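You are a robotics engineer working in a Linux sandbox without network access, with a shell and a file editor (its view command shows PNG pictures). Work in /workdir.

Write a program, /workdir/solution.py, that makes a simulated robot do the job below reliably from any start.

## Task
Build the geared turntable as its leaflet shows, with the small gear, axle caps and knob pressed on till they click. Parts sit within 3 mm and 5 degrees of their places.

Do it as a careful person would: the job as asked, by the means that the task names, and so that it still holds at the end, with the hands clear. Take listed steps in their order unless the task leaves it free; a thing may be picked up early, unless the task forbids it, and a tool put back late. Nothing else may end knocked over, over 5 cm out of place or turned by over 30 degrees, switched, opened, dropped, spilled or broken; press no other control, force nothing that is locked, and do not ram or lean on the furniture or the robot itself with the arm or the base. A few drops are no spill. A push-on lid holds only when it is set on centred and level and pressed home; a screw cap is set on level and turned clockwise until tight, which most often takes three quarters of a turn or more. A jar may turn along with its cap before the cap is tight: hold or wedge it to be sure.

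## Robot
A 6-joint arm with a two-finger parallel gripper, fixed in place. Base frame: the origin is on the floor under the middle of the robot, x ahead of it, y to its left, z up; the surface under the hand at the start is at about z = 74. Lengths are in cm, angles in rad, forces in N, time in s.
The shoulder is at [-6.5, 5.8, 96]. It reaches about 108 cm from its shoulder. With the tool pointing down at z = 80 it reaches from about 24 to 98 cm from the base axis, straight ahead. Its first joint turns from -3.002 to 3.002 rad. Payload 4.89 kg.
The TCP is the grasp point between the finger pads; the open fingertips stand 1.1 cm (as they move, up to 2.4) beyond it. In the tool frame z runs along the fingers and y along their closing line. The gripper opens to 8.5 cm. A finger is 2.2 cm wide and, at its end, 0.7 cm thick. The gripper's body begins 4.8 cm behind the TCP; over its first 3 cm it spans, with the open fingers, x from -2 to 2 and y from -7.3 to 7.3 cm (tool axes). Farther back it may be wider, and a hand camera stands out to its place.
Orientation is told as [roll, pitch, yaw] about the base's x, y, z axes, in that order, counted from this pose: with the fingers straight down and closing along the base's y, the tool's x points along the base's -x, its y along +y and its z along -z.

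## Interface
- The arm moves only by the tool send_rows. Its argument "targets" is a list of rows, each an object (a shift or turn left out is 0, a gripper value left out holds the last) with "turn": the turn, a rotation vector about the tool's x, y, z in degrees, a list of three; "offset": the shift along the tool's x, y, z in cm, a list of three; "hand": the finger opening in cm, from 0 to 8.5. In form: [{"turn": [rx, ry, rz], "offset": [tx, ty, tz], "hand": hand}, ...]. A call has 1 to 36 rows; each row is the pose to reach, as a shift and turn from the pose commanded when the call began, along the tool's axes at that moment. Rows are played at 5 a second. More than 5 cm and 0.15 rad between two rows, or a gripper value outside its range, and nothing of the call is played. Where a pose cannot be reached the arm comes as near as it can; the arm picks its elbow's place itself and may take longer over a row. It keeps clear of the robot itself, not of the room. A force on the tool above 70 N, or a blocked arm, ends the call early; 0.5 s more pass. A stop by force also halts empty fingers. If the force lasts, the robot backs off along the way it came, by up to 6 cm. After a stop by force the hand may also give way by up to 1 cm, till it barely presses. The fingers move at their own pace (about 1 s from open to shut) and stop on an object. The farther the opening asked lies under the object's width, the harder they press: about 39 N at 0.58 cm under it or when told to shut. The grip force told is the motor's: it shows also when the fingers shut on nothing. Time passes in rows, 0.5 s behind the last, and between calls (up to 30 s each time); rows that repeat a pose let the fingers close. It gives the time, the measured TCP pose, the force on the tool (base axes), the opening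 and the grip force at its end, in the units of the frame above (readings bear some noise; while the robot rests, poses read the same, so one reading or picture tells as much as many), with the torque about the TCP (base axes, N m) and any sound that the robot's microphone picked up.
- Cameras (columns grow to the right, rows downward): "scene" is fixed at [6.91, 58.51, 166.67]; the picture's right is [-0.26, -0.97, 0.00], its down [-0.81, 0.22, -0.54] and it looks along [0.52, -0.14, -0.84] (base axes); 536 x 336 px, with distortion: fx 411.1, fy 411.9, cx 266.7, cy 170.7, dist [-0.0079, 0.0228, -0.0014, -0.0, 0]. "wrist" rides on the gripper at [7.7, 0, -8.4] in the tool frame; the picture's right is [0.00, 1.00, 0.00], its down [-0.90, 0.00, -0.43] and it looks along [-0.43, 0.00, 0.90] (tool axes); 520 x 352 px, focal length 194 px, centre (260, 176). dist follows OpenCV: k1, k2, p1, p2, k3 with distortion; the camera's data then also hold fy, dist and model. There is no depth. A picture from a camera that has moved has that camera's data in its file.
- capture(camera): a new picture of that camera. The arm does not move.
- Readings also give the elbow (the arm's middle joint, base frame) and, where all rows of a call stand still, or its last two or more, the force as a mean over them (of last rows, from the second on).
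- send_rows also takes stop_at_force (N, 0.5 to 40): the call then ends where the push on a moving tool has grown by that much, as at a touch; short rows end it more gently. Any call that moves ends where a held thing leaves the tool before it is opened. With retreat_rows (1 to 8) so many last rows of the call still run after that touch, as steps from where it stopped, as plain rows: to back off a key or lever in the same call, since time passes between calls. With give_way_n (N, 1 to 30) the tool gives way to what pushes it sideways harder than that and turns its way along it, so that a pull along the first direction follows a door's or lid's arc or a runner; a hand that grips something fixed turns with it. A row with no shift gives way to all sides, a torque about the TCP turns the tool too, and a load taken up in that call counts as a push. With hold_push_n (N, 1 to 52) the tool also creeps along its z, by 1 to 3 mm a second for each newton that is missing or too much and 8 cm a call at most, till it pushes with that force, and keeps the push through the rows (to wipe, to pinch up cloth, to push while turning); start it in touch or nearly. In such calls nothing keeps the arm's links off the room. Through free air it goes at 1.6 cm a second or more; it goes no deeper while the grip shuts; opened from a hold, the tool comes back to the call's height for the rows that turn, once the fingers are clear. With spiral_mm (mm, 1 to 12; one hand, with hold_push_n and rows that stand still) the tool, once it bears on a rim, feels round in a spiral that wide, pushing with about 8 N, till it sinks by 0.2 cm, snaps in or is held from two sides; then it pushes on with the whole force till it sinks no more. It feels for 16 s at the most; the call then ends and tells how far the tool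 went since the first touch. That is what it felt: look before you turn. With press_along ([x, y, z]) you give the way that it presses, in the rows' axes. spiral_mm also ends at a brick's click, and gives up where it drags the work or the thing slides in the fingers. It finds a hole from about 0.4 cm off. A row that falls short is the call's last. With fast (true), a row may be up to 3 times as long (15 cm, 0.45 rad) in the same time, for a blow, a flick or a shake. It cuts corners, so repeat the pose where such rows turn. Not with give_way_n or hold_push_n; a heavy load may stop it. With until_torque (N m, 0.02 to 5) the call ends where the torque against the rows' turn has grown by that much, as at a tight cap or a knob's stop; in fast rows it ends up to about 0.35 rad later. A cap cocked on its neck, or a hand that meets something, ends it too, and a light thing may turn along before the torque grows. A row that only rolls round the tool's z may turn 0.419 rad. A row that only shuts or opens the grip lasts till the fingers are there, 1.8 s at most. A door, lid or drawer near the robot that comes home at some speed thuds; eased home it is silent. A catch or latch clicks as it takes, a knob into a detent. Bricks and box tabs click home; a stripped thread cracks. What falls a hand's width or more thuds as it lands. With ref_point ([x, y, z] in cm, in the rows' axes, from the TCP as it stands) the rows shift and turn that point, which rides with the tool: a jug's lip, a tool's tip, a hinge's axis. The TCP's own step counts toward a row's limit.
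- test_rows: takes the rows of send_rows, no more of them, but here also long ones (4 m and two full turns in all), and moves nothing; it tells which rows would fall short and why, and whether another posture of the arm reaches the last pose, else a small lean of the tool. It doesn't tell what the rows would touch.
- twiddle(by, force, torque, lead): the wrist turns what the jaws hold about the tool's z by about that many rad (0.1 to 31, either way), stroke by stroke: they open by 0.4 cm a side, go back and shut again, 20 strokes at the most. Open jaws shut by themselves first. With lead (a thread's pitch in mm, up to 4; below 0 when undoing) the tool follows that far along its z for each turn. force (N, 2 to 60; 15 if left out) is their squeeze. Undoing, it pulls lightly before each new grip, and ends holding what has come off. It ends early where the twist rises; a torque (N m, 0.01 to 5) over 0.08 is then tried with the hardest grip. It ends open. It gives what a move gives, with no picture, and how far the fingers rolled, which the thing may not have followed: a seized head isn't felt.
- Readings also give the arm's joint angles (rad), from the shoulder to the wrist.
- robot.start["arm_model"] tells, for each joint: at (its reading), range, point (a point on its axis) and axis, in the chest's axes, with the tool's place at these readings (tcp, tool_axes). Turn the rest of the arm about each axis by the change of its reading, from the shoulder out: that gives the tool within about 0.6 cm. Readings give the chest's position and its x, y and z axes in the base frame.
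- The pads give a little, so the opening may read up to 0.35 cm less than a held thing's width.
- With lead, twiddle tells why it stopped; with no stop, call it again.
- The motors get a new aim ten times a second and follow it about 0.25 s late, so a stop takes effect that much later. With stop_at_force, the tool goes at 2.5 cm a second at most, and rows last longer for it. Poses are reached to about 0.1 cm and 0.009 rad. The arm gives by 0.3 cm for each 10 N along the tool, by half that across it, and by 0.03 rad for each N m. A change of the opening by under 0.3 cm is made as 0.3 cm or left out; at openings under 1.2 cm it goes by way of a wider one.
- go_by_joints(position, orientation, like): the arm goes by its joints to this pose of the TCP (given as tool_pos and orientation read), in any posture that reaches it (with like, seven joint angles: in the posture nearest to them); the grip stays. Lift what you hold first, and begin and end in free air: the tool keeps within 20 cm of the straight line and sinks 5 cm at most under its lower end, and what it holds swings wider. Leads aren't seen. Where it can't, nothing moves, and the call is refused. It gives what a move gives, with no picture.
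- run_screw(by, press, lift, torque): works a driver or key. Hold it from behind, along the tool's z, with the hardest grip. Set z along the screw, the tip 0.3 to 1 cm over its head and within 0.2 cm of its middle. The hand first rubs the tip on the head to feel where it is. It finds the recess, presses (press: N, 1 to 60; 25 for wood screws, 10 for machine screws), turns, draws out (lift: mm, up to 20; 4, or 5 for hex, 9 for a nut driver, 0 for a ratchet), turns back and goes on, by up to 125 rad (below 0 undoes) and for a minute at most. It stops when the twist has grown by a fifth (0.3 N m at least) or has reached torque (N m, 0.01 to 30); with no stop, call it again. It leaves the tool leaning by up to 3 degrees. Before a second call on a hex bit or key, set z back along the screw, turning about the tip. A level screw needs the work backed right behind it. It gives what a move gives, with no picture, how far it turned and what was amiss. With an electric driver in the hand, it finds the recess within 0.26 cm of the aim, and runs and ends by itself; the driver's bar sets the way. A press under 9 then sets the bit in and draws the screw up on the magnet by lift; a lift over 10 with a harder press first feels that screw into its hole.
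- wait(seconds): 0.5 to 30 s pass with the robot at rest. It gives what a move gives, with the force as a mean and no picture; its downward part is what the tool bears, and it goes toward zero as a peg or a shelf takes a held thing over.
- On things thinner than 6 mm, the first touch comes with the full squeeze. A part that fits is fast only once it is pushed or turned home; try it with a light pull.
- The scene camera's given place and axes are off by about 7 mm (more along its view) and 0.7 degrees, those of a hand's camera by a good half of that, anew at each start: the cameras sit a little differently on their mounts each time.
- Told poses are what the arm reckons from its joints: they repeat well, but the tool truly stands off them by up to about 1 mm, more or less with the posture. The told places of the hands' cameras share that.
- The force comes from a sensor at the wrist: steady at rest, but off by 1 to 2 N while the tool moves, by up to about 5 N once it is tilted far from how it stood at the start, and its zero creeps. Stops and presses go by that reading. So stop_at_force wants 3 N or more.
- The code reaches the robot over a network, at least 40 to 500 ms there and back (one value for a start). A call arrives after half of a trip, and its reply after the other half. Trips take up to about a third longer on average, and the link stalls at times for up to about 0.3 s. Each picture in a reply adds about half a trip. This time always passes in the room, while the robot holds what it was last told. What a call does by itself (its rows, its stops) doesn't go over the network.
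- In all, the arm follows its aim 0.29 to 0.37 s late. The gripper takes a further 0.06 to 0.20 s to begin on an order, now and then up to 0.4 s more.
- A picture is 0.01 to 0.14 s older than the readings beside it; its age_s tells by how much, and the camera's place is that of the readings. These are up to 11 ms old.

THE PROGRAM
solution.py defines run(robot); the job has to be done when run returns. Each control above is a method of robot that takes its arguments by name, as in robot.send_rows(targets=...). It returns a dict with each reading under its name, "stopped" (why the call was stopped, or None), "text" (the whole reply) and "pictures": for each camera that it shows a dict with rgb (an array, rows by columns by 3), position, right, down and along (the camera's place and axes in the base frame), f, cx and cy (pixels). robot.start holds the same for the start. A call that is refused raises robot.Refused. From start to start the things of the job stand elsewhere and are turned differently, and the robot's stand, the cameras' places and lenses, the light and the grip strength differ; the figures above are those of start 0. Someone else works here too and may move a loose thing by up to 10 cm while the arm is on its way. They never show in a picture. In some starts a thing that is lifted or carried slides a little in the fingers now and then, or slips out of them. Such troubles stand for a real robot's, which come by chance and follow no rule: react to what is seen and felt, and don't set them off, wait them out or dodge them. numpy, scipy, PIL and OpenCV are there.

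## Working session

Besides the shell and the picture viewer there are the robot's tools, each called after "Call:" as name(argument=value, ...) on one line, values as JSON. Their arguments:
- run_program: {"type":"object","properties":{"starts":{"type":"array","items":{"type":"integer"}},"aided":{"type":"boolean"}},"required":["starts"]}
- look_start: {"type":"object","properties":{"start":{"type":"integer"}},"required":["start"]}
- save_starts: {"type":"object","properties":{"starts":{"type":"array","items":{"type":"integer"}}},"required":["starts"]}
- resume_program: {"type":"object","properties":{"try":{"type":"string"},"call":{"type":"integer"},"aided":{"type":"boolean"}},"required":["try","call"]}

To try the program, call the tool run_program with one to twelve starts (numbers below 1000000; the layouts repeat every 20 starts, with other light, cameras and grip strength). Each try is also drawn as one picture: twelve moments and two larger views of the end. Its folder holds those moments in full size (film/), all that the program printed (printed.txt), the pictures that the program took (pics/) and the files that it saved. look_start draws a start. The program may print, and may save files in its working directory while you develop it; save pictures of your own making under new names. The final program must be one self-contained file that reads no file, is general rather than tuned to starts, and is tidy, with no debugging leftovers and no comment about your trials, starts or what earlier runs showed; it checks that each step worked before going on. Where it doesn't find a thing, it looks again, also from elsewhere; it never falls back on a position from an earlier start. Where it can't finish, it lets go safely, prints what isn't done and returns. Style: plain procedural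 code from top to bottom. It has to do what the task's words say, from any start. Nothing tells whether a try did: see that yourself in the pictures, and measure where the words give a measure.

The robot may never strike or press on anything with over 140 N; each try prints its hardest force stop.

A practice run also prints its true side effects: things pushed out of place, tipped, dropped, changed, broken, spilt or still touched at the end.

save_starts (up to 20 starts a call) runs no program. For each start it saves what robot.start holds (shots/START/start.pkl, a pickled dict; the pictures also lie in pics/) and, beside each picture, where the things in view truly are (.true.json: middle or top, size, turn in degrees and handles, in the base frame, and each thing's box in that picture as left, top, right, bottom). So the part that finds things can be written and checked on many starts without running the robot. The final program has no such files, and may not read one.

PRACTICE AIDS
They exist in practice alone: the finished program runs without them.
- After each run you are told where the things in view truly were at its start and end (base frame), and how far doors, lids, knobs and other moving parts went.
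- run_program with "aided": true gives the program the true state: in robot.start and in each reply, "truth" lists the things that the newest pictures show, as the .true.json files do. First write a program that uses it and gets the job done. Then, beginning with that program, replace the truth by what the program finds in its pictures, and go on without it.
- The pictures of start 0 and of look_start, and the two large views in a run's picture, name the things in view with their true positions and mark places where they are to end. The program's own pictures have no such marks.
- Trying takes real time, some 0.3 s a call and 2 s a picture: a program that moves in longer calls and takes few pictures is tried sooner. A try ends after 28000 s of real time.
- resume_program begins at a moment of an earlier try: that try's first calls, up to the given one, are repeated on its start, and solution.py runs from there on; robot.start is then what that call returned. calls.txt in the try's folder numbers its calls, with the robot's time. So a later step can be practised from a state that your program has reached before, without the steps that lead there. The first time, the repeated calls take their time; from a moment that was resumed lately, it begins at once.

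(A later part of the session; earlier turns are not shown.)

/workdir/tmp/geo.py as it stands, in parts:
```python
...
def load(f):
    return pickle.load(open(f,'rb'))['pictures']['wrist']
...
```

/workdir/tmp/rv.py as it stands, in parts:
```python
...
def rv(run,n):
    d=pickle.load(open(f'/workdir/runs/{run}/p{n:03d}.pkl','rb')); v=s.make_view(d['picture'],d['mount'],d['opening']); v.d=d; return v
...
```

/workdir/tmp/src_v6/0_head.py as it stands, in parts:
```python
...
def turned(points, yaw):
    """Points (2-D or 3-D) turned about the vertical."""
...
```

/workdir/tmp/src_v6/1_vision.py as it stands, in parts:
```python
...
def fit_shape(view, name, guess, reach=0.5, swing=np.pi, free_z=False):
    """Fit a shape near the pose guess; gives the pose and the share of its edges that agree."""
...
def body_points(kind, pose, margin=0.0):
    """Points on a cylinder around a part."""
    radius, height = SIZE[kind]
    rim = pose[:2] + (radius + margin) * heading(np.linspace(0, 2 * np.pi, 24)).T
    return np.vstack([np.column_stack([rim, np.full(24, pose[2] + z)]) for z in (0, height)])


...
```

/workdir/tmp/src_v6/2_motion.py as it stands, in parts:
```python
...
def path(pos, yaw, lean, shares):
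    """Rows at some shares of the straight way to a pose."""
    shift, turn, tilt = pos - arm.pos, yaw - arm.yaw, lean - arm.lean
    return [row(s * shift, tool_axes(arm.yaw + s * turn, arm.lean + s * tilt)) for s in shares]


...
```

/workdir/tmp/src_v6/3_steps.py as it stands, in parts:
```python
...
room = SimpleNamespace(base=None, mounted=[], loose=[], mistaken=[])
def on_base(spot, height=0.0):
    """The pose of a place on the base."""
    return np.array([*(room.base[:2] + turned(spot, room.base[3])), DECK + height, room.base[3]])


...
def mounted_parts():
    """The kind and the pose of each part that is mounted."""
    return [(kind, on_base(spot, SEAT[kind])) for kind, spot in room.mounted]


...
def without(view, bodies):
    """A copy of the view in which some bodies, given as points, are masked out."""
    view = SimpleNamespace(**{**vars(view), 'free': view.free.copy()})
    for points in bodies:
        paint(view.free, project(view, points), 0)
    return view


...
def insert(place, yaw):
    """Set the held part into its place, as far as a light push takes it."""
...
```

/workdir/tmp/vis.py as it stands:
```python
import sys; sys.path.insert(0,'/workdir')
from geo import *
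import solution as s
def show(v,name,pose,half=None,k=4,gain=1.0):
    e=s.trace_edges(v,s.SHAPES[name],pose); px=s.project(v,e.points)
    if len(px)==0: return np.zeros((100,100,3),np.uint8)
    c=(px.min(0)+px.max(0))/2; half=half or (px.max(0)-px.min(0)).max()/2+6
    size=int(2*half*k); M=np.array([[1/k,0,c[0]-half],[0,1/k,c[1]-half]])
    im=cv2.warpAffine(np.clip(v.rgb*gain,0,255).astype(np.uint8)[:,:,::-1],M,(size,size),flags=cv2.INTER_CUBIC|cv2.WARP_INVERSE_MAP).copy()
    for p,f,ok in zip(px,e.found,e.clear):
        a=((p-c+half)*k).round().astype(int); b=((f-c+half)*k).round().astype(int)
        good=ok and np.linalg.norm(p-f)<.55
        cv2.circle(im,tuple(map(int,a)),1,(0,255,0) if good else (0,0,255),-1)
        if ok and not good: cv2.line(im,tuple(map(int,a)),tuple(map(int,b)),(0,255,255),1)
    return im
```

View /workdir/tmp/inner.png

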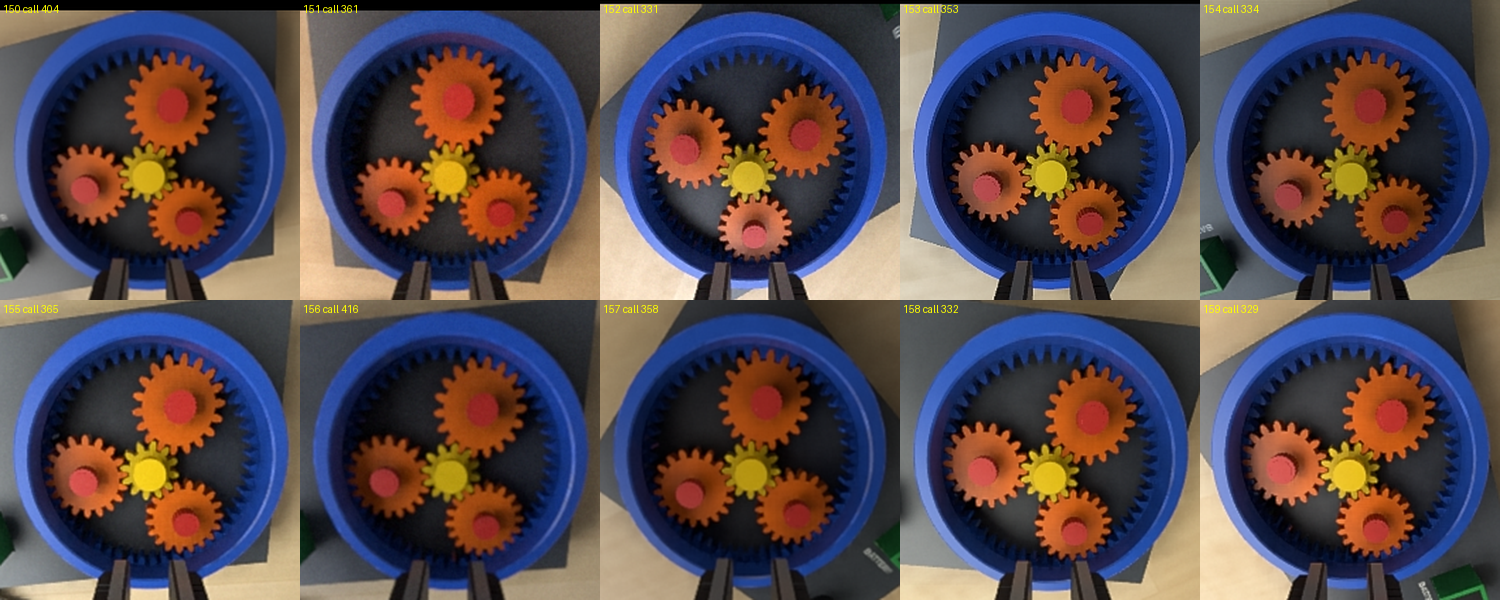

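View /workdir/tmp/ends.png

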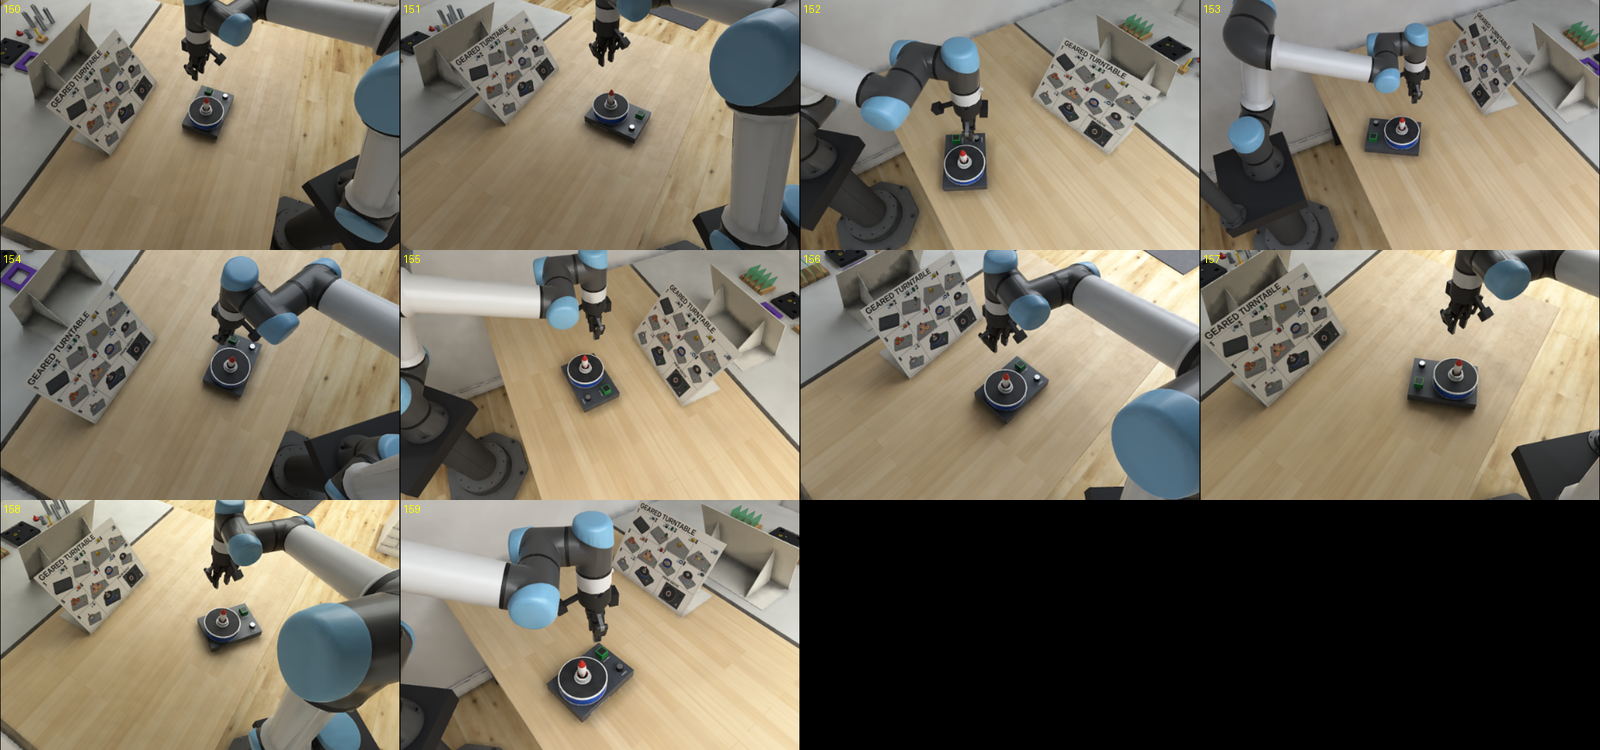

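```bash
cd /workdir && cat > tmp/off.py <<'EOF'
import numpy as np
D={140:(62.7,40.0,-42,60.2,42.5,60.3,42.5,60.3,42.5),141:(62.4,25.8,101,63.1,22.5,63.1,22.4,63.1,22.4),
142:(68.2,1.5,-91,68.3,5.0,68.4,5.0,68.4,5.0),143:(45.0,36.2,-129,47.2,39.1,47.3,39.1,47.3,39.0),
144:(60.0,27.1,-91,60.1,30.7,60.2,30.7,60.2,30.7),145:(71.3,6.8,-90,71.5,10.3,71.5,10.3,71.5,10.3),
146:(62.8,16.9,144,65.8,14.9,65.8,15.0,65.7,15.0),147:(47.1,46.7,-48,44.8,49.3,44.7,49.2,44.7,49.2),
148:(64.5,24.9,-45,62.1,27.4,62.2,27.3,62.2,27.3),149:(59.5,30.0,-49,57.3,32.7,57.3,32.7,57.2,32.6),
150:(61.4,30.2,-47,59.2,32.9,59.2,32.9,59.2,32.9),151:(62.9,22.6,-136,65.6,25.1,65.6,25.1,65.6,25.2),
152:(59.5,13.4,105,60.5,10.1,60.6,10.1,60.6,10.1),153:(59.1,-7.5,148,62.2,-9.2,62.3,-9.1,62.3,-9.1),
154:(52.6,28.3,-41,50.1,30.6,50.1,30.6,50.2,30.6),155:(54.3,39.2,-43,51.8,41.6,51.9,41.6,51.8,41.6),
156:(52.6,34.1,-45,50.2,36.6,50.2,36.7,50.1,36.7),157:(29.9,-50.1,-22,26.5,-48.9,26.5,-49.0,26.4,-49.0),
158:(56.5,9.3,-82,56.1,12.8,56.2,12.8,56.2,12.8),159:(56.4,23.7,52,54.3,21.1,54.4,21.2,54.3,21.2)}
for s,v in D.items():
    a=np.radians(v[2]); c=np.array(v[:2])-3.5*np.array([np.cos(a),np.sin(a)])
    az=np.arctan2(c[1],c[0]-6); R=np.array([[np.cos(az),np.sin(az)],[-np.sin(az),np.cos(az)]])
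    print(s,' '.join('%s %5.2f (out %5.2f left %5.2f)'%(n,np.linalg.norm(o),*(R@o)) for n,o in zip(('ring','platter','rocket'),np.array(v[3:]).reshape(3,2)-c)))
EOF
python tmp/off.py; cat tmp/dbg.py; ls runs/030_start1038 | tail -8
```

```text
140 ring  0.19 (out  0.18 left  0.06) platter  0.26 (out  0.26 left  0.00) rocket  0.26 (out  0.26 left  0.00)
141 ring  0.14 (out  0.08 left  0.11) platter  0.05 (out  0.04 left  0.02) rocket  0.05 (out  0.04 left  0.02)
142 ring  0.04 (out  0.04 left -0.00) platter  0.14 (out  0.14 left -0.01) rocket  0.14 (out  0.14 left -0.01)
143 ring  0.18 (out  0.12 left  0.13) platter  0.20 (out  0.19 left  0.06) rocket  0.13 (out  0.13 left -0.01)
144 ring  0.11 (out  0.08 left  0.07) platter  0.17 (out  0.17 left  0.02) rocket  0.17 (out  0.17 left  0.02)
145 ring  0.20 (out  0.20 left -0.03) platter  0.20 (out  0.20 left -0.03) rocket  0.20 (out  0.20 left -0.03)
146 ring  0.18 (out  0.18 left  0.01) platter  0.23 (out  0.20 left  0.11) rocket  0.17 (out  0.10 left  0.14)
147 ring  0.04 (out  0.03 left -0.03) platter  0.12 (out -0.12 left -0.02) rocket  0.12 (out -0.12 left -0.02)
148 ring  0.08 (out  0.08 left -0.01) platter  0.19 (out  0.12 left -0.14) rocket  0.19 (out  0.12 left -0.14)
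149 ring  0.11 (out  0.11 left -0.00) platter  0.11 (out  0.11 left -0.00) rocket  0.04 (out -0.03 left -0.03)
150 ring  0.23 (out  0.23 left  0.02) platter  0.23 (out  0.23 left  0.02) rocket  0.23 (out  0.23 left  0.02)
151 ring  0.19 (out  0.19 left -0.01) platter  0.19 (out  0.19 left -0.01) rocket  0.25 (out  0.23 left  0.08)
152 ring  0.12 (out  0.11 left  0.06) platter  0.21 (out  0.21 left  0.04) rocket  0.21 (out  0.21 left  0.04)
153 ring  0.20 (out  0.10 left  0.17) platter  0.34 (out  0.19 left  0.29) rocket  0.34 (out  0.19 left  0.29)
154 ring  0.14 (out  0.12 left -0.08) platter  0.14 (out  0.12 left -0.08) rocket  0.24 (out  0.20 left -0.13)
155 ring  0.06 (out  0.05 left -0.03) platter  0.16 (out  0.13 left -0.10) rocket  0.06 (out  0.05 left -0.03)
156 ring  0.08 (out  0.07 left -0.03) platter  0.15 (out  0.14 left  0.05) rocket  0.13 (out  0.06 left  0.11)
157 ring  0.19 (out  0.04 left -0.19) platter  0.26 (out  0.13 left -0.22) rocket  0.33 (out  0.10 left -0.32)
158 ring  0.09 (out  0.09 left  0.01) platter  0.19 (out  0.19 left -0.01) rocket  0.19 (out  0.19 left -0.01)
159 ring  0.17 (out  0.11 left  0.12) platter  0.30 (out  0.24 left  0.18) rocket  0.26 (out  0.15 left  0.21)


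import pickle, sys
np.set_printoptions(precision=3, suppress=True, linewidth=220)
DBG = SimpleNamespace(n=0, verbose=False, calls=0, file=None)


def dbg(*a):
    if DBG.file is None:
        DBG.file = open('log.txt', 'w')
    print(*a, file=DBG.file, flush=True)


def log_reply(r):
    DBG.calls += 1
    if 'truth' in r:
        DBG.truth = r['truth']
    extra = {k: (v[:110] if isinstance(v, str) else v) for k, v in r.items() if v and k not in (
        't', 'tool_pos', 'orientation', 'force', 'wrist_torque', 'grip_width', 'grip_force', 'joint angles', 'elbow',
        "joints allow a turn about the tool's z of", 'chest position', 'chest axes', 'truth', 'pictures', 'text', 'arm_model')
        and not k.startswith('stopped in')}
    dbg('   .', r['t'], r['tool_pos'], r['orientation'], 'F', r['force'], 'T', r['wrist_torque'], 'w', r['grip_width'], r['grip_force'], extra or '')


def log_picture(p):
    DBG.n += 1
    DBG.calls += 1
    pickle.dump(dict(picture=p, mount=arm.correction, opening=arm.opening, pos=arm.pos, rot=arm.rot, truth=getattr(DBG, 'truth', None), base=room.base, mounted=room.mounted, held=arm.held and dict(vars(arm.held))), open(f'p{DBG.n:03d}.pkl', 'wb'))
    dbg('   picture', DBG.n, 'call', DBG.calls - 1)


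def log_candidate(kind, pose, quality):
    DBG.cands = getattr(DBG, 'cands', []) + [(kind, pose, quality)]


NAMES = {'planet gear': 'planet', 'axle cap': 'cap', 'small gear': 'sun', 'platter': 'platter', 'model rocket': 'rocket', 'speed knob': 'knob', 'axle bearing': 'bearing', 'battery': 'battery', 'ring gear': 'ring'}


def log_map():
    dbg('MAP', ' '.join(f'{t.kind[:4]}({t.pose[0]:.0f},{t.pose[1]:.0f})' for t in sorted(room.loose, key=lambda t: t.kind)))


def log_truth(kind, place):
    T = [t for t in getattr(DBG, 'truth', []) if NAMES.get(t['name']) == kind and np.linalg.norm(t['centre'][:2] - place[:2]) < 3]
    dbg(' TRUE', [((t['centre'][:2] - place[:2]).round(2), t['yaw'], t['tilt'], round(t['foot_top_z'][0] - place[2], 2), t['centre'][2]) for t in T])


def log_fits(fits):
    DBG.fits = fits
p108.pkl
p109.pkl
p110.pkl
p111.pkl
p112.pkl
pics
printed.txt
solution.py
```

```bash
cd /workdir; python - <<'EOF'
import pickle,glob,numpy as np
np.set_printoptions(precision=3,suppress=True,linewidth=200)
p=pickle.load(open('runs/030_start1038/p112.pkl','rb'))
for t in p['truth']: print(t)
print(p['base'])
EOF
tail -62 runs/030_start1038/log.txt | cut -c1-230; grep -n DBG src/3_steps.py | tail -20
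```

```text
{'name': 'turntable base', 'centre': [56.2, 9.3, 76.8], 'size': [23.0, 16.0, 5.6], 'yaw': -83.0, 'tilt': 0, 'foot_top_z': [74.0, 79.6]}
{'name': 'battery', 'centre': [60.6, 1.4, 78.0], 'size': [3.0, 3.0, 4.0], 'yaw': 97.0, 'tilt': 0, 'foot_top_z': [76.0, 80.0]}
{'name': 'axle bearing', 'centre': [56.3, 9.0, 78.1], 'size': [2.2, 2.2, 0.7], 'yaw': -48.0, 'tilt': 0, 'foot_top_z': [77.7, 78.4]}
{'name': 'planet gear', 'centre': [56.3, 9.0, 78.3], 'size': [4.8, 4.9, 1.1], 'yaw': 9.0, 'tilt': 0, 'foot_top_z': [77.7, 78.8]}
{'name': 'axle bearing', 'centre': [58.8, 15.0, 78.0], 'size': [2.2, 2.2, 0.7], 'yaw': 70.0, 'tilt': 0, 'foot_top_z': [77.7, 78.4]}
{'name': 'planet gear', 'centre': [52.4, 14.2, 78.3], 'size': [4.8, 4.9, 1.1], 'yaw': 69.0, 'tilt': 0, 'foot_top_z': [77.7, 78.8]}
{'name': 'axle bearing', 'centre': [52.4, 14.2, 78.1], 'size': [2.2, 2.2, 0.7], 'yaw': 7.0, 'tilt': 0, 'foot_top_z': [77.7, 78.4]}
{'name': 'planet gear', 'centre': [58.9, 15.0, 78.3], 'size': [4.8, 4.9, 1.1], 'yaw': 108.0, 'tilt': 0, 'foot_top_z': [77.7, 78.8]}
{'name': 'ring gear', 'centre': [55.8, 12.7, 79.1], 'size': [14.4, 14.4, 3.0], 'yaw': 11.0, 'tilt': 0, 'foot_top_z': [77.6, 80.6]}
{'name': 'platter', 'centre': [55.9, 12.7, 81.3], 'size': [15.0, 15.0, 2.6], 'yaw': 29.0, 'tilt': 0, 'foot_top_z': [80.0, 82.6]}
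{'name': 'model rocket', 'centre': [55.8, 12.7, 85.4], 'size': [3.0, 3.0, 8.5], 'yaw': 127.0, 'tilt': 0, 'foot_top_z': [81.1, 89.6]}
{'name': 'small gear', 'centre': [55.8, 12.7, 78.7], 'size': [3.4, 3.4, 2.1], 'yaw': -100.0, 'tilt': 0, 'foot_top_z': [77.7, 79.8]}
{'name': 'speed knob', 'centre': [52.7, 0.5, 78.7], 'size': [2.4, 2.4, 1.8], 'yaw': -24.0, 'tilt': 0, 'foot_top_z': [77.7, 79.6]}
[55.852 12.69  77.6    4.829]
   picture 102 call 419
 CHECK ring [ 0.058 -0.054  0.     0.   ] 0.5885167464114832
 TRUE [(array([-0.02, -0.07]), 11.0, 0, np.float64(0.0), 79.1)]
   . 875.5 [86.51, 27.22, 91.34] [-0.004, 0.005, 0.321] F [-0.5, -0.6, 0.4] T [0.06, -0.07, 0.01] w 5.59 0.1 
   picture 103 call 421
MAP bear(76,60) bear(70,67) bear(80,56) bear(65,21) knob(75,61) knob(73,62) knob(86,51) knob(68,66) knob(37,1) plat(88,28) rock(51,55)
SEEK platter [87.953 27.608 74.     0.   ] [87.888 27.615 74.     0.   ] True 0.9801324503311258
TAKE platter [87.888 27.615 74.     0.   ] yaw 0.32525701006629815 lean 0.0 gap 2.0
   . 877.4 [87.93, 27.57, 86.22] [-0.002, -0.004, 0.33] F [-0.5, -0.3, 0.7] T [0.02, -0.05, 0.02] w 5.59 0.0 
   . 881.0 [87.9, 27.69, 79.87] [0.007, -0.002, 0.33] F [0.2, -0.3, 0.3] T [0.04, 0.03, 0.03] w 5.59 0.2 
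   picture 104 call 424
 near [ 0.007 -0.02   0.     0.   ] 0.991869918699187
   . 882.2 [87.86, 27.58, 79.88] [-0.002, -0.004, 0.33] F [0.0, -0.4, 0.4] T [0.04, 0.02, 0.02] w 5.59 0.1 
   . 883.9 [87.92, 27.6, 77.46] [-0.002, -0.004, 0.33] F [-0.3, 0.3, 0.2] T [-0.08, -0.04, 0.01] w 5.59 0.0 
   . 886.1 [87.93, 27.6, 77.46] [-0.002, -0.003, 0.323] F [-0.4, -0.1, 0.2] T [-0.04, 0.0, 0.03] w 4.25 42.9 {'mean force': [-0.17, -0.1, 0.55]}
   picture 105 call 428
 gripped [-0.021 -0.056  0.   ] 0.0 1.0 w 4.25
   . 888.1 [87.94, 27.63, 87.13] [0.0, -0.003, 0.323] F [-0.4, -0.6, -1.5] T [0.08, -0.05, -0.02] w 4.25 42.9 
   . 891.1 [62.14, 14.23, 94.26] [-0.002, 0.001, 0.251] F [0.3, -0.1, -1.3] T [0.03, 0.05, -0.01] w 4.25 42.9 
   picture 106 call 431
 in hand [0.025 0.01  0.   ] 0.0 0.900990099009901
 base [ 0.033 -0.04   0.     0.   ] 0.8778625954198473
   . 893.7 [55.86, 12.7, 84.67] [-0.002, 0.001, 0.251] F [0.6, 0.2, -0.5] T [-0.01, 0.1, 0.0] w 4.25 42.7 
 aligned [-0.005  0.008  1.21  -4.901]
   . 896.5 [55.86, 12.77, 83.47] [-0.002, -0.002, 0.253] F [0.3, -0.4, 0.4] T [0.04, -0.03, 0.02] w 4.25 42.7 {'stopped': 'stopped in row 10: the force on the tool changed by as much as was asked; the commanded pose now lies on th
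 LOWERED 0.010015428825445927 None
   . 897.8 [55.88, 12.76, 83.46] [-0.002, -0.003, 0.251] F [0.3, -0.4, 0.1] T [0.05, 0.03, -0.01] w 5.29 0.0 {'mean force': [0.0, -0.43, 0.34]}
   . 899.1 [55.87, 12.74, 86.23] [-0.002, -0.003, 0.251] F [0.0, -0.3, -0.1] T [0.05, 0.01, -0.02] w 5.29 0.2 
   . 900.5 [59.72, 13.6, 86.51] [0.007, 0.0, 0.251] F [-0.6, -0.1, -0.2] T [0.0, -0.07, -0.03] w 5.29 0.1 
   picture 107 call 437
 CHECK platter [-0.001  0.081  0.     0.   ] 0.9926470588235294
 TRUE [(array([0.05, 0.07]), 29.0, 0, np.float64(0.0), 81.3)]
   . 904.5 [52.17, 56.9, 88.42] [-0.002, 0.002, 0.883] F [-0.2, -0.5, 0.1] T [0.05, -0.03, -0.01] w 3.81 0.0 
   picture 108 call 439
MAP bear(81,55) bear(76,60) bear(70,67) bear(65,21) knob(75,61) knob(73,62) knob(86,51) knob(68,66) knob(37,1) rock(51,55)
SEEK rocket [50.79  55.292 74.     0.   ] [50.761 55.321 74.     0.   ] True 1.0
TAKE rocket [50.761 55.321 74.     0.   ] yaw 0.8905242900747107 lean 0.0 gap 2.0
   . 906.4 [50.79, 55.3, 86.17] [-0.002, 0.002, 0.892] F [-0.2, 0.1, 0.8] T [-0.01, 0.0, 0.02] w 3.81 0.0 
   . 907.5 [50.79, 55.31, 85.89] [0.007, 0.0, 0.892] F [-0.7, 0.2, 0.6] T [-0.04, -0.08, 0.01] w 3.81 0.0 
   picture 109 call 442
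 near [ 0.022 -0.037  0.     0.   ] 0.9534883720930233
   . 908.8 [50.78, 55.32, 85.91] [-0.002, 0.002, 0.892] F [-0.2, -0.6, 0.0] T [0.06, -0.01, 0.0] w 3.81 0.1 
   . 912.1 [50.73, 55.3, 79.81] [-0.002, 0.002, 0.892] F [-0.4, -0.9, 0.5] T [0.12, -0.05, 0.0] w 3.81 0.1 
   . 913.6 [50.72, 55.29, 79.82] [-0.002, 0.002, 0.892] F [-0.4, -0.7, 0.9] T [0.1, -0.02, 0.0] w 2.37 43.6 {'mean force': [-0.31, -0.86, 0.55]}
   picture 110 call 446
 gripped [-0.046 -0.068  0.   ] 0.0 0.8888888888888888 w 2.37
   . 915.6 [50.72, 55.27, 89.52] [-0.002, 0.002, 0.892] F [0.2, -0.1, -1.0] T [0.03, 0.02, 0.0] w 2.37 43.4 
   . 919.6 [59.68, 13.66, 89.48] [0.004, -0.002, 0.253] F [-0.6, 0.5, -0.8] T [-0.08, -0.06, 0.0] w 2.37 44.1 
   picture 111 call 449
 in hand [ 0.046 -0.047 -0.   ] 0.0 0.5833333333333334
 base [-0.001  0.059  2.4    0.   ] 0.9849624060150376
   . 921.2 [55.78, 12.68, 88.96] [-0.009, 0.004, 0.244] F [0.7, 0.0, -0.5] T [0.02, 0.12, 0.02] w 2.37 43.4 
 aligned [ 0.022 -0.099  2.04  -5.477]
   . 925.3 [55.8, 12.7, 86.9] [-0.007, 0.004, 0.244] F [0.3, 0.6, 0.7] T [-0.07, 0.02, 0.04] w 2.37 43.9 {'stopped': 'stopped in row 16: the force on the tool changed by as much as was asked; the commanded pose now lies on the r'}
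 LOWERED -0.019737610066201228 None
   . 926.6 [55.8, 12.7, 86.9] [-0.007, 0.004, 0.244] F [0.3, -0.1, 0.2] T [0.03, 0.05, 0.04] w 3.33 0.0 {'mean force': [0.16, 0.17, 0.38]}
   . 928.2 [59.69, 13.65, 93.64] [0.005, 0.0, 0.244] F [-0.2, -0.3, -0.2] T [0.02, 0.01, -0.03] w 3.33 0.1 
   picture 112 call 454
 base [-0.017  0.009  2.4    0.   ] 1.0
 CHECK rocket [ 0.011 -0.017  0.     0.   ] 0.7948717948717948
 TRUE [(array([-0.04,  0.  ]), 127.0, 0, np.float64(0.0), 85.4)]
   . 929.6 [59.66, 13.64, 101.66] [0.005, 0.0, 0.244] F [-0.4, -0.2, 0.0] T [0.02, -0.06, -0.02] w 3.33 0.1 
414:    dbg('STRAY', kind, middle, axes[:, 2], error, len(sightings))  #DBG
415:    log_truth(kind, middle)  #DBG
468:    dbg('RIGHT', kind, pos, yaw, lean, release, gap)  #DBG
482:    dbg(' gripped stray', arm.pos - pos, arm.opening)  #DBG
520:        dbg(' flat', flat, pose, quality, axes[:, 2])  #DBG
620:    dbg(' base', pose - room.base, quality)  #DBG
624:        dbg(' base found', pose, quality)  #DBG
634:    dbg(' in hand', arm.rot.T @ (pose - expected)[:3], (pose - expected)[3], quality)  #DBG
675:    dbg(' teeth', kind, pose - on_base(spot), quality)  #DBG
695:            dbg('  ring wants', np.degrees(wrap(RING_TEETH * outward - PLANET_TEETH * (outward - planet) + np.pi) / 48))  #DBG
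707:    dbg(' LOWERED', height_over_seat(), arm.reply.get('heard'))  #DBG
713:    dbg(' SPIRAL', height_over_seat(), arm.reply['stopped'], arm.reply.get('heard'))  #DBG
721:    dbg(' TWIST', height_over_seat(), arm.reply['stopped'], arm.reply.get('heard'))  #DBG
728:    dbg(' aligned', held_pose() - place)  #DBG
752:    dbg(' ON TOP', arm.pos[2] - tip_length(opening) - top, arm.reply['stopped'])  #DBG
757:        dbg(' PRESS', force, over, arm.reply.get('heard'))  #DBG
784:    dbg(' ON PIN?', pose - places[0], quality)  #DBG
797:        dbg(' CHECK', kind, pose - place, quality)  #DBG
798:        log_truth(kind, place)  #DBG
863:            dbg('SETBACK', what, reason)  #DBG
```

```bash
cd /workdir && cat tmp/rv.py | head -40; cat > tmp/off2.py <<'EOF'
import pickle,glob,sys,numpy as np
np.set_printoptions(precision=2,suppress=True,linewidth=200)
def axis(T):
    b=[t for t in T if t['name']=='turntable base'][0]; a=np.radians(b['yaw'])
    est=[np.array(b['centre'][:2])-3.5*np.array([np.cos(a),np.sin(a)])]
    for n in ('axle bearing','planet gear','axle cap'):
        P=[t['centre'][:2] for t in T if t['name']==n and t['centre'][2]>77]
        if len(P)==3: est+= [np.mean(P,0)]*(2 if n!='planet gear' else 1)
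    est+=[t['centre'][:2] for t in T if t['name']=='small gear']
    return np.mean(est,0)
rows=[]
for d in sorted(sum([glob.glob(f'runs/{r}_start*') for r in sys.argv[1:]],[])):
    fs=sorted(glob.glob(d+'/p[0-9]*.pkl'))
    if not fs: continue
    P=[pickle.load(open(f,'rb')) for f in fs[-22:]]
    def get(T,n):
        t=[t for t in T if t['name']==n and t['centre'][2]>78.5]
        return np.array(t[0]['centre'][:2]) if t else np.full(2,np.nan)
    hov={k:[i for i,p in enumerate(P) if p['held'] and p['held']['kind']==k] for k in('ring','platter','rocket')}
    if not all(hov.values()): continue
    ir,ip,ik=(hov[k][-1] for k in('ring','platter','rocket'))
    c=axis(P[ir+1]['truth']); az=np.arctan2(c[1],c[0]-6); R=np.array([[np.cos(az),np.sin(az)],[-np.sin(az),np.cos(az)]])
    cE=axis(P[-1]['truth'])
    r=[R@(P[ir+1]['base'][:2]-c),R@(get(P[ir+1]['truth'],'ring gear')-c),R@(P[ip+1]['base'][:2]-c),
       R@(get(P[-1]['truth'],'ring gear')-cE),R@(get(P[-1]['truth'],'platter')-cE),R@(get(P[-1]['truth'],'model rocket')-cE)]
    rows.append(r); print(d[5:],'aimR',r[0],'ring',r[1],'aimP',r[2],'| end ring',r[3],'platter',r[4],'rocket',r[5])
rows=np.array(rows); print('mean',np.nanmean(rows,0).tolist()); print('sd',np.nanstd(rows,0).round(2).tolist())
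print('norm max',np.nanmax(np.linalg.norm(rows,axis=2),0))
EOF
python tmp/off2.py 021 027 030
```

```text
from vis import *
np.set_printoptions(precision=3,suppress=True,linewidth=200)
def rv(run,n):
    d=pickle.load(open(f'/workdir/runs/{run}/p{n:03d}.pkl','rb')); v=s.make_view(d['picture'],d['mount'],d['opening']); v.d=d; return v
def zoom(v,X,half=40,k=4,gain=1.0):
    c=s.project(v,np.array(X,float)); M=np.array([[1/k,0,c[0]-half],[0,1/k,c[1]-half]])
    return cv2.warpAffine(np.clip(v.rgb*gain,0,255).astype(np.uint8)[:,:,::-1],M,(int(2*half*k),)*2,flags=cv2.INTER_CUBIC|cv2.WARP_INVERSE_MAP).copy()
def athand(v,z=2.6,**kw): return zoom(v,v.d['pos']+v.d['rot']@[0,0,z],**kw)
021_start20 aimR [-0.01  0.01] ring [ 0. -0.] aimP [0.08 0.01] | end ring [0.14 0.02] platter [ 0.22 -0.04] rocket [ 0.08 -0.06]
021_start21 aimR [0.02 0.05] ring [-0.04  0.25] aimP [0.05 0.23] | end ring [-0.04  0.25] platter [0.09 0.3 ] rocket [-0.    0.34]
021_start22 aimR [-0.03 -0.16] ring [-0.1  -0.01] aimP [-0.06 -0.21] | end ring [-0.   -0.11] platter [ 0.1  -0.12] rocket [-0.   -0.11]
021_start23 aimR [-0.07  0.09] ring [0.07 0.07] aimP [0.03 0.14] | end ring [0.07 0.07] platter [-0. -0.] rocket [-0. -0.]
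021_start24 aimR [-0.04 -0.  ] ring [ 0.04 -0.07] aimP [ 0.01 -0.1 ] | end ring [ 0.13 -0.12] platter [ 0.21 -0.18] rocket [ 0.21 -0.18]
021_start25 aimR [-0.03 -0.05] ring [0.07 0.  ] aimP [ 0.13 -0.1 ] | end ring [ 0.07 -0.  ] platter [ 0.07 -0.  ] rocket [ 0.07 -0.  ]
021_start26 aimR [-0.02 -0.02] ring [0.13 0.04] aimP [ 0.09 -0.05] | end ring [0.13 0.04] platter [0.23 0.02] rocket [0.23 0.02]
021_start27 aimR [-0.08  0.05] ring [ 0.02 -0.01] aimP [0.01 0.01] | end ring [ 0.02 -0.01] platter [ 0.02 -0.01] rocket [ 0.02 -0.01]
021_start28 aimR [ 0.   -0.06] ring [0.11 0.02] aimP [ 0.06 -0.05] | end ring [0.11 0.02] platter [0.11 0.02] rocket [0.03 0.07]
021_start29 aimR [-0.1  -0.03] ring [0.05 0.06] aimP [-0.02 -0.01] | end ring [0.13 0.  ] platter [0.13 0.  ] rocket [0.19 0.09]
027_start1000 aimR [-0.12  0.01] ring [ 0.01 -0.11] aimP [-0.04 -0.06] | end ring [ 0.01 -0.11] platter [-0.05 -0.19] rocket [ 0.01 -0.11]
027_start1010 aimR [ 0.02 -0.11] ring [0.03 0.05] aimP [ 0.07 -0.08] | end ring [0.12 0.  ] platter [ 0.2  -0.05] rocket [0.12 0.  ]
027_start1043 aimR [-0.04 -0.01] ring [0.09 0.05] aimP [0.07 0.04] | end ring [0.09 0.05] platter [0.16 0.13] rocket [0.09 0.05]
027_start1045 aimR [-0.05 -0.  ] ring [-0.04 -0.02] aimP [-0.04 -0.01] | end ring [-0.03  0.08] platter [0.07 0.07] rocket [0.07 0.17]
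027_start1046 aimR [ 0.01 -0.09] ring [ 0.05 -0.13] aimP [-0.   -0.26] | end ring [-0.15  0.13] platter [-0.25  0.15] rocket [-0.27  0.06]
027_start1051 aimR [ 0.04 -0.01] ring [0.13 0.05] aimP [0.11 0.06] | end ring [0.13 0.05] platter [0.13 0.05] rocket [0.13 0.05]
027_start1052 aimR [0.05 0.01] ring [-0.06  0.02] aimP [0.02 0.03] | end ring [ 0.04 -0.  ] platter [ 0.04 -0.  ] rocket [ 0.02 -0.1 ]
027_start1056 aimR [-0.01 -0.  ] ring [-0.02  0.02] aimP [-0.02 -0.03] | end ring [ 0.06 -0.05] platter [-0.01 -0.12] rocket [-0.01 -0.12]
027_start1057 aimR [-0.01  0.04] ring [ 0.04 -0.04] aimP [ 0.03 -0.04] | end ring [ 0.13 -0.08] platter [ 0.09 -0.17] rocket [ 0.   -0.14]
030_start1009 aimR [-0.16  0.01] ring [-0.02  0.01] aimP [-0.07  0.01] | end ring [-0.02  0.01] platter [0.04 0.09] rocket [0.04 0.09]
030_start1014 aimR [-0.01  0.03] ring [ 0.01 -0.02] aimP [0.02 0.01] | end ring [ 0.   -0.02] platter [0.14 0.01] rocket [0.14 0.01]
030_start1019 aimR [0.02 0.03] ring [ 0.05 -0.06] aimP [0.06 0.02] | end ring [ 0.05 -0.05] platter [0.09 0.04] rocket [0.09 0.04]
030_start1020 aimR [-0.06  0.02] ring [ 0.04 -0.07] aimP [ 0.05 -0.12] | end ring [ 0.12 -0.14] platter [ 0.18 -0.06] rocket [ 0.12 -0.14]
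030_start1031 aimR [-0.01 -0.05] ring [ 0.01 -0.  ] aimP [ 0.08 -0.07] | end ring [ 0.01 -0.02] platter [0.14 0.04] rocket [0.05 0.07]
030_start1033 aimR [ 0.05 -0.  ] ring [-0.    0.04] aimP [ 0.07 -0.06] | end ring [ 0.15 -0.01] platter [ 0.15 -0.01] rocket [ 0.15 -0.01]
030_start1038 aimR [-0.02 -0.06] ring [-0.06 -0.12] aimP [ 0.   -0.11] | end ring [-0.03 -0.03] platter [ 0.07 -0.05] rocket [-0.03 -0.03]
030_start1044 aimR [-0.1   0.07] ring [0.09 0.01] aimP [0.03 0.04] | end ring [0.08 0.01] platter [ 0.17 -0.04] rocket [ 0.12 -0.12]
030_start1049 aimR [-0.07  0.06] ring [-0.01  0.12] aimP [-0.03  0.11] | end ring [-0.01  0.12] platter [0.08 0.06] rocket [0.08 0.06]
030_start1059 aimR [-0.01 -0.01] ring [-0.05 -0.06] aimP [-0.02 -0.09] | end ring [-0.04 -0.06] platter [ 0.05 -0.1 ] rocket [ 0.05 -0.1 ]
mean [[-0.029135673898253625, -0.007033166982332083], [0.022862519903067823, 0.002463730741822374], [0.027073595303999335, -0.02508770355425196], [0.05048873262637941, 0.0010465343077450074], [0.09177690119579701, -0.0060837827476312835], [0.06108249035200037, -0.0042001858838418725]]
sd [[0.05, 0.05], [0.06, 0.07], [0.05, 0.1], [0.07, 0.08], [0.1, 0.1], [0.09, 0.11]]
norm max [0.16 0.25 0.26 0.25 0.32 0.34]
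```

```bash
cd /workdir && cat tmp/vis.py | head -30; cat > tmp/off3.py <<'EOF'
import sys; sys.path.insert(0,'tmp')
from rv import *
import glob
def axis(T):
    b=[t for t in T if t['name']=='turntable base'][0]; a=np.radians(b['yaw'])
    est=[np.array(b['centre'][:2])-3.5*np.array([np.cos(a),np.sin(a)])]
    for n in ('axle bearing','planet gear','axle cap'):
        P=[t['centre'][:2] for t in T if t['name']==n and t['centre'][2]>77]
        if len(P)==3: est+= [np.mean(P,0)]*(2 if n!='planet gear' else 1)
    est+=[t['centre'][:2] for t in T if t['name']=='small gear']
    return np.mean(est,0)
def get(T,n):
    t=[t for t in T if t['name']==n and t['centre'][2]>78.5]
    return np.array(t[0]['centre'][:2]) if t else np.full(2,np.nan)
rows=[]
for d in sorted(sum([glob.glob(f'runs/{r}_start*') for r in sys.argv[1:]],[])):
    fs=sorted(glob.glob(d+'/p[0-9]*.pkl')); N=len(fs)
    P={n:pickle.load(open(fs[n-1],'rb')) for n in range(N-21,N+1)}
    hov={k:[i for i,p in P.items() if p['held'] and p['held']['kind']==k] for k in('platter','rocket')}
    if not all(hov.values()): continue
    r=[]; txt=d[5:]
    for k in hov:
        v=rv(d[5:],hov[k][-1]+1); s.room.base=v.d['base']; s.room.mounted=v.d['mounted']; T=v.d['truth']
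        c=axis(T); f=-v.d['rot'][:2,0]; R=np.array([f,[-f[1],f[0]]])
        pl,qp=s.fit_shape(v,'platter',s.on_base(s.MIDDLE,2.4),reach=0.6)
        parts=[p for p in s.mounted_parts() if p[0] in('knob','battery','ring')]
        disc=s.body_points('platter',pl,0.15); disc[:,2]=np.minimum(disc[:,2],pl[2]+1.2)
        w=s.without(v,[s.body_points(*p,0.1) for p in parts]+[disc]+[s.body_points('rocket',pl+[0,0,1.1,0],0.1)]*(k=='rocket'))
        b,qb=s.fit_shape(w,'covered base',s.room.base,reach=0.6,swing=0.03)
        kn,qk=s.fit_shape(v,'knob',s.on_base(s.KNOB_SHAFT,0.1),reach=0.6); ck=kn[:2]-s.turned(s.KNOB_SHAFT,b[3])
        true=get(T,'platter')-c
        r+=[R@(pl[:2]-b[:2]-true),R@(pl[:2]-ck-true)]
        txt+=' | true %s err %s knob %s q %.2f %.2f %.2f'%((R@true).round(2),r[-2].round(2),r[-1].round(2),qp,qb,qk)
    rows.append(r); print(txt)
rows=np.array(rows); print('mean',np.nanmedian(rows,0).round(3).tolist()); print('sd',np.nanstd(rows,0).round(3).tolist())
EOF
python tmp/off3.py 021 027 030
```

```text
import sys; sys.path.insert(0,'/workdir')
from geo import *
import solution as s
def show(v,name,pose,half=None,k=4,gain=1.0):
    e=s.trace_edges(v,s.SHAPES[name],pose); px=s.project(v,e.points)
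    if len(px)==0: return np.zeros((100,100,3),np.uint8)
    c=(px.min(0)+px.max(0))/2; half=half or (px.max(0)-px.min(0)).max()/2+6
    size=int(2*half*k); M=np.array([[1/k,0,c[0]-half],[0,1/k,c[1]-half]])
    im=cv2.warpAffine(np.clip(v.rgb*gain,0,255).astype(np.uint8)[:,:,::-1],M,(size,size),flags=cv2.INTER_CUBIC|cv2.WARP_INVERSE_MAP).copy()
    for p,f,ok in zip(px,e.found,e.clear):
        a=((p-c+half)*k).round().astype(int); b=((f-c+half)*k).round().astype(int)
        good=ok and np.linalg.norm(p-f)<.55
        cv2.circle(im,tuple(map(int,a)),1,(0,255,0) if good else (0,0,255),-1)
        if ok and not good: cv2.line(im,tuple(map(int,a)),tuple(map(int,b)),(0,255,255),1)
    return im
021_start20 | true [ 0.22 -0.04] err [-0.04  0.05] knob [-0.07  0.07] q 0.99 0.99 0.92 | true [ 0.22 -0.04] err [-0.04  0.05] knob [-0.07  0.1 ] q 1.00 0.99 0.97
021_start21 | true [0.05 0.21] err [-0.01  0.02] knob [-0.06 -0.01] q 1.00 0.99 0.81 | true [0.09 0.3 ] err [-0.05 -0.05] knob [-0.06 -0.06] q 1.00 1.00 0.79
021_start22 | true [ 0.1  -0.12] err [-0.03 -0.02] knob [-0.02  0.01] q 0.98 0.96 0.81 | true [ 0.1  -0.12] err [-0.03 -0.01] knob [-0.03 -0.01] q 0.97 0.99 0.67
021_start23 | true [-0. -0.] err [0.07 0.01] knob [-0.03 -0.02] q 0.98 0.96 0.00 | true [-0. -0.] err [0.05 0.02] knob [-0.    0.04] q 1.00 0.96 0.00
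021_start24 | true [ 0.21 -0.18] err [-0.03  0.06] knob [-0.07  0.14] q 0.99 1.00 0.00 | true [ 0.22 -0.18] err [-0.04  0.05] knob [-0.06  0.07] q 1.00 0.99 0.93
021_start25 | true [ 0.07 -0.  ] err [ 0.05 -0.  ] knob [0.04 0.02] q 0.99 0.98 0.89 | true [ 0.07 -0.  ] err [0.03 0.01] knob [0.01 0.05] q 1.00 1.00 0.99
021_start26 | true [0.23 0.01] err [-0.01  0.02] knob [-0.03 -0.01] q 1.00 1.00 0.86 | true [0.23 0.02] err [-0.01  0.  ] knob [-0.02 -0.01] q 1.00 0.99 0.72
021_start27 | true [0.1  0.06] err [-0.02 -0.07] knob [-0.01 -0.04] q 0.99 1.00 0.87 | true [ 0.02 -0.01] err [ 0.06 -0.02] knob [0.06 0.02] q 1.00 0.99 0.79
021_start28 | true [0.11 0.02] err [ 0.01 -0.01] knob [-0.03  0.01] q 0.99 0.96 0.96 | true [0.11 0.02] err [-0.05  0.02] knob [-0.06  0.06] q 1.00 0.99 0.90
021_start29 | true [0.13 0.  ] err [ 0.02 -0.02] knob [-0.01  0.01] q 0.99 0.98 0.78 | true [0.13 0.  ] err [ 0.03 -0.03] knob [-0.   -0.02] q 0.99 0.97 0.71
027_start1000 | true [ 0.01 -0.11] err [0.04 0.01] knob [0.01 0.06] q 0.98 0.94 0.90 | true [-0.05 -0.19] err [0.03 0.05] knob [0.  0.1] q 0.99 1.00 0.81
027_start1010 | true [ 0.2  -0.05] err [-0.05  0.01] knob [-0.08  0.02] q 0.99 0.99 0.94 | true [ 0.2  -0.05] err [-0.05  0.01] knob [-0.07  0.04] q 1.00 1.00 0.94
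027_start1043 | true [0.16 0.13] err [-0.   -0.06] knob [-0.11 -0.08] q 0.99 0.00 0.00 | true [0.16 0.13] err [ 0.01 -0.07] knob [-0.16 -0.13] q 1.00 0.98 0.00
027_start1045 | true [0.07 0.07] err [-0.02 -0.  ] knob [-0.02  0.03] q 0.98 0.96 0.83 | true [0.07 0.07] err [-0.    0.01] knob [-0.02  0.03] q 1.00 0.97 0.64
027_start1046 | true [-0.25  0.16] err [ 0.04 -0.05] knob [ 0.   -0.08] q 0.99 1.00 0.92 | true [-0.25  0.15] err [ 0.04 -0.06] knob [-0.   -0.08] q 1.00 1.00 0.97
027_start1051 | true [0.13 0.05] err [0.04 0.04] knob [-0.09 -0.03] q 0.99 0.97 0.00 | true [0.13 0.05] err [0.01 0.03] knob [-0.12 -0.02] q 1.00 0.96 0.00
027_start1052 | true [ 0.04 -0.  ] err [ 0.01 -0.05] knob [-0.03 -0.09] q 1.00 1.00 0.86 | true [ 0.04 -0.  ] err [-0.02 -0.03] knob [-0.03 -0.04] q 1.00 1.00 0.90
027_start1056 | true [-0.01 -0.12] err [0.05 0.  ] knob [0.03 0.03] q 0.99 0.97 0.90 | true [-0.01 -0.12] err [ 0.04 -0.02] knob [0.01 0.  ] q 1.00 1.00 0.79
027_start1057 | true [ 0.13 -0.08] err [-0.02 -0.04] knob [-0.1  -0.06] q 0.99 1.00 0.81 | true [ 0.09 -0.17] err [0.   0.04] knob [-0.05 -0.01] q 0.99 0.96 0.93
030_start1009 | true [0.04 0.09] err [ 0.04 -0.03] knob [0. 0.] q 0.98 1.00 0.75 | true [0.04 0.09] err [ 0.03 -0.03] knob [ 0.01 -0.02] q 0.99 0.97 0.72
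030_start1014 | true [0.14 0.01] err [-0.03 -0.01] knob [-0.04  0.02] q 0.99 0.98 0.93 | true [0.14 0.01] err [-0.02 -0.01] knob [-0.03  0.01] q 1.00 1.00 0.99
030_start1019 | true [ 0.14 -0.1 ] err [-0.04  0.02] knob [-0.07  0.04] q 0.98 0.93 0.62 | true [0.09 0.04] err [-0.   -0.06] knob [-0.02 -0.04] q 1.00 0.95 0.74
030_start1020 | true [ 0.18 -0.06] err [-0.01 -0.04] knob [-0.03 -0.03] q 0.96 0.96 0.74 | true [ 0.18 -0.06] err [-0.01 -0.03] knob [-0.03 -0.02] q 1.00 0.98 0.71
030_start1031 | true [0.14 0.04] err [ 0.04 -0.01] knob [-0.11  0.04] q 0.99 0.93 0.00 | true [0.14 0.04] err [-0.02 -0.03] knob [-0.16 -0.01] q 1.00 0.98 0.00
030_start1033 | true [ 0.15 -0.01] err [ 0.01 -0.04] knob [-0.02 -0.04] q 0.99 1.00 1.00 | true [ 0.15 -0.01] err [ 0.02 -0.05] knob [ 0.01 -0.03] q 1.00 1.00 0.83
030_start1038 | true [ 0.07 -0.05] err [-0.02  0.03] knob [-0.03  0.05] q 0.99 0.94 0.99 | true [ 0.07 -0.05] err [-0.04  0.02] knob [-0.05  0.05] q 1.00 0.99 0.88
030_start1044 | true [ 0.17 -0.04] err [-0.    0.03] knob [-0.07  0.01] q 0.99 1.00 0.00 | true [ 0.17 -0.04] err [-0.01  0.01] knob [-0.03  0.03] q 1.00 1.00 0.89
030_start1049 | true [0.08 0.06] err [-0.05 -0.02] knob [-0.07  0.01] q 0.99 0.97 0.94 | true [0.08 0.06] err [-0.05 -0.02] knob [-0.07  0.01] q 1.00 1.00 0.92
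030_start1059 | true [ 0.05 -0.1 ] err [-0.02  0.01] knob [-0.08  0.01] q 0.99 0.93 0.69 | true [ 0.05 -0.1 ] err [-0.01  0.  ] knob [-0.03  0.  ] q 1.00 0.90 0.67
mean [[-0.01, -0.004], [-0.031, 0.009], [-0.011, -0.01], [-0.031, 0.0]]
sd [[0.032, 0.032], [0.039, 0.048], [0.032, 0.034], [0.048, 0.05]]
```

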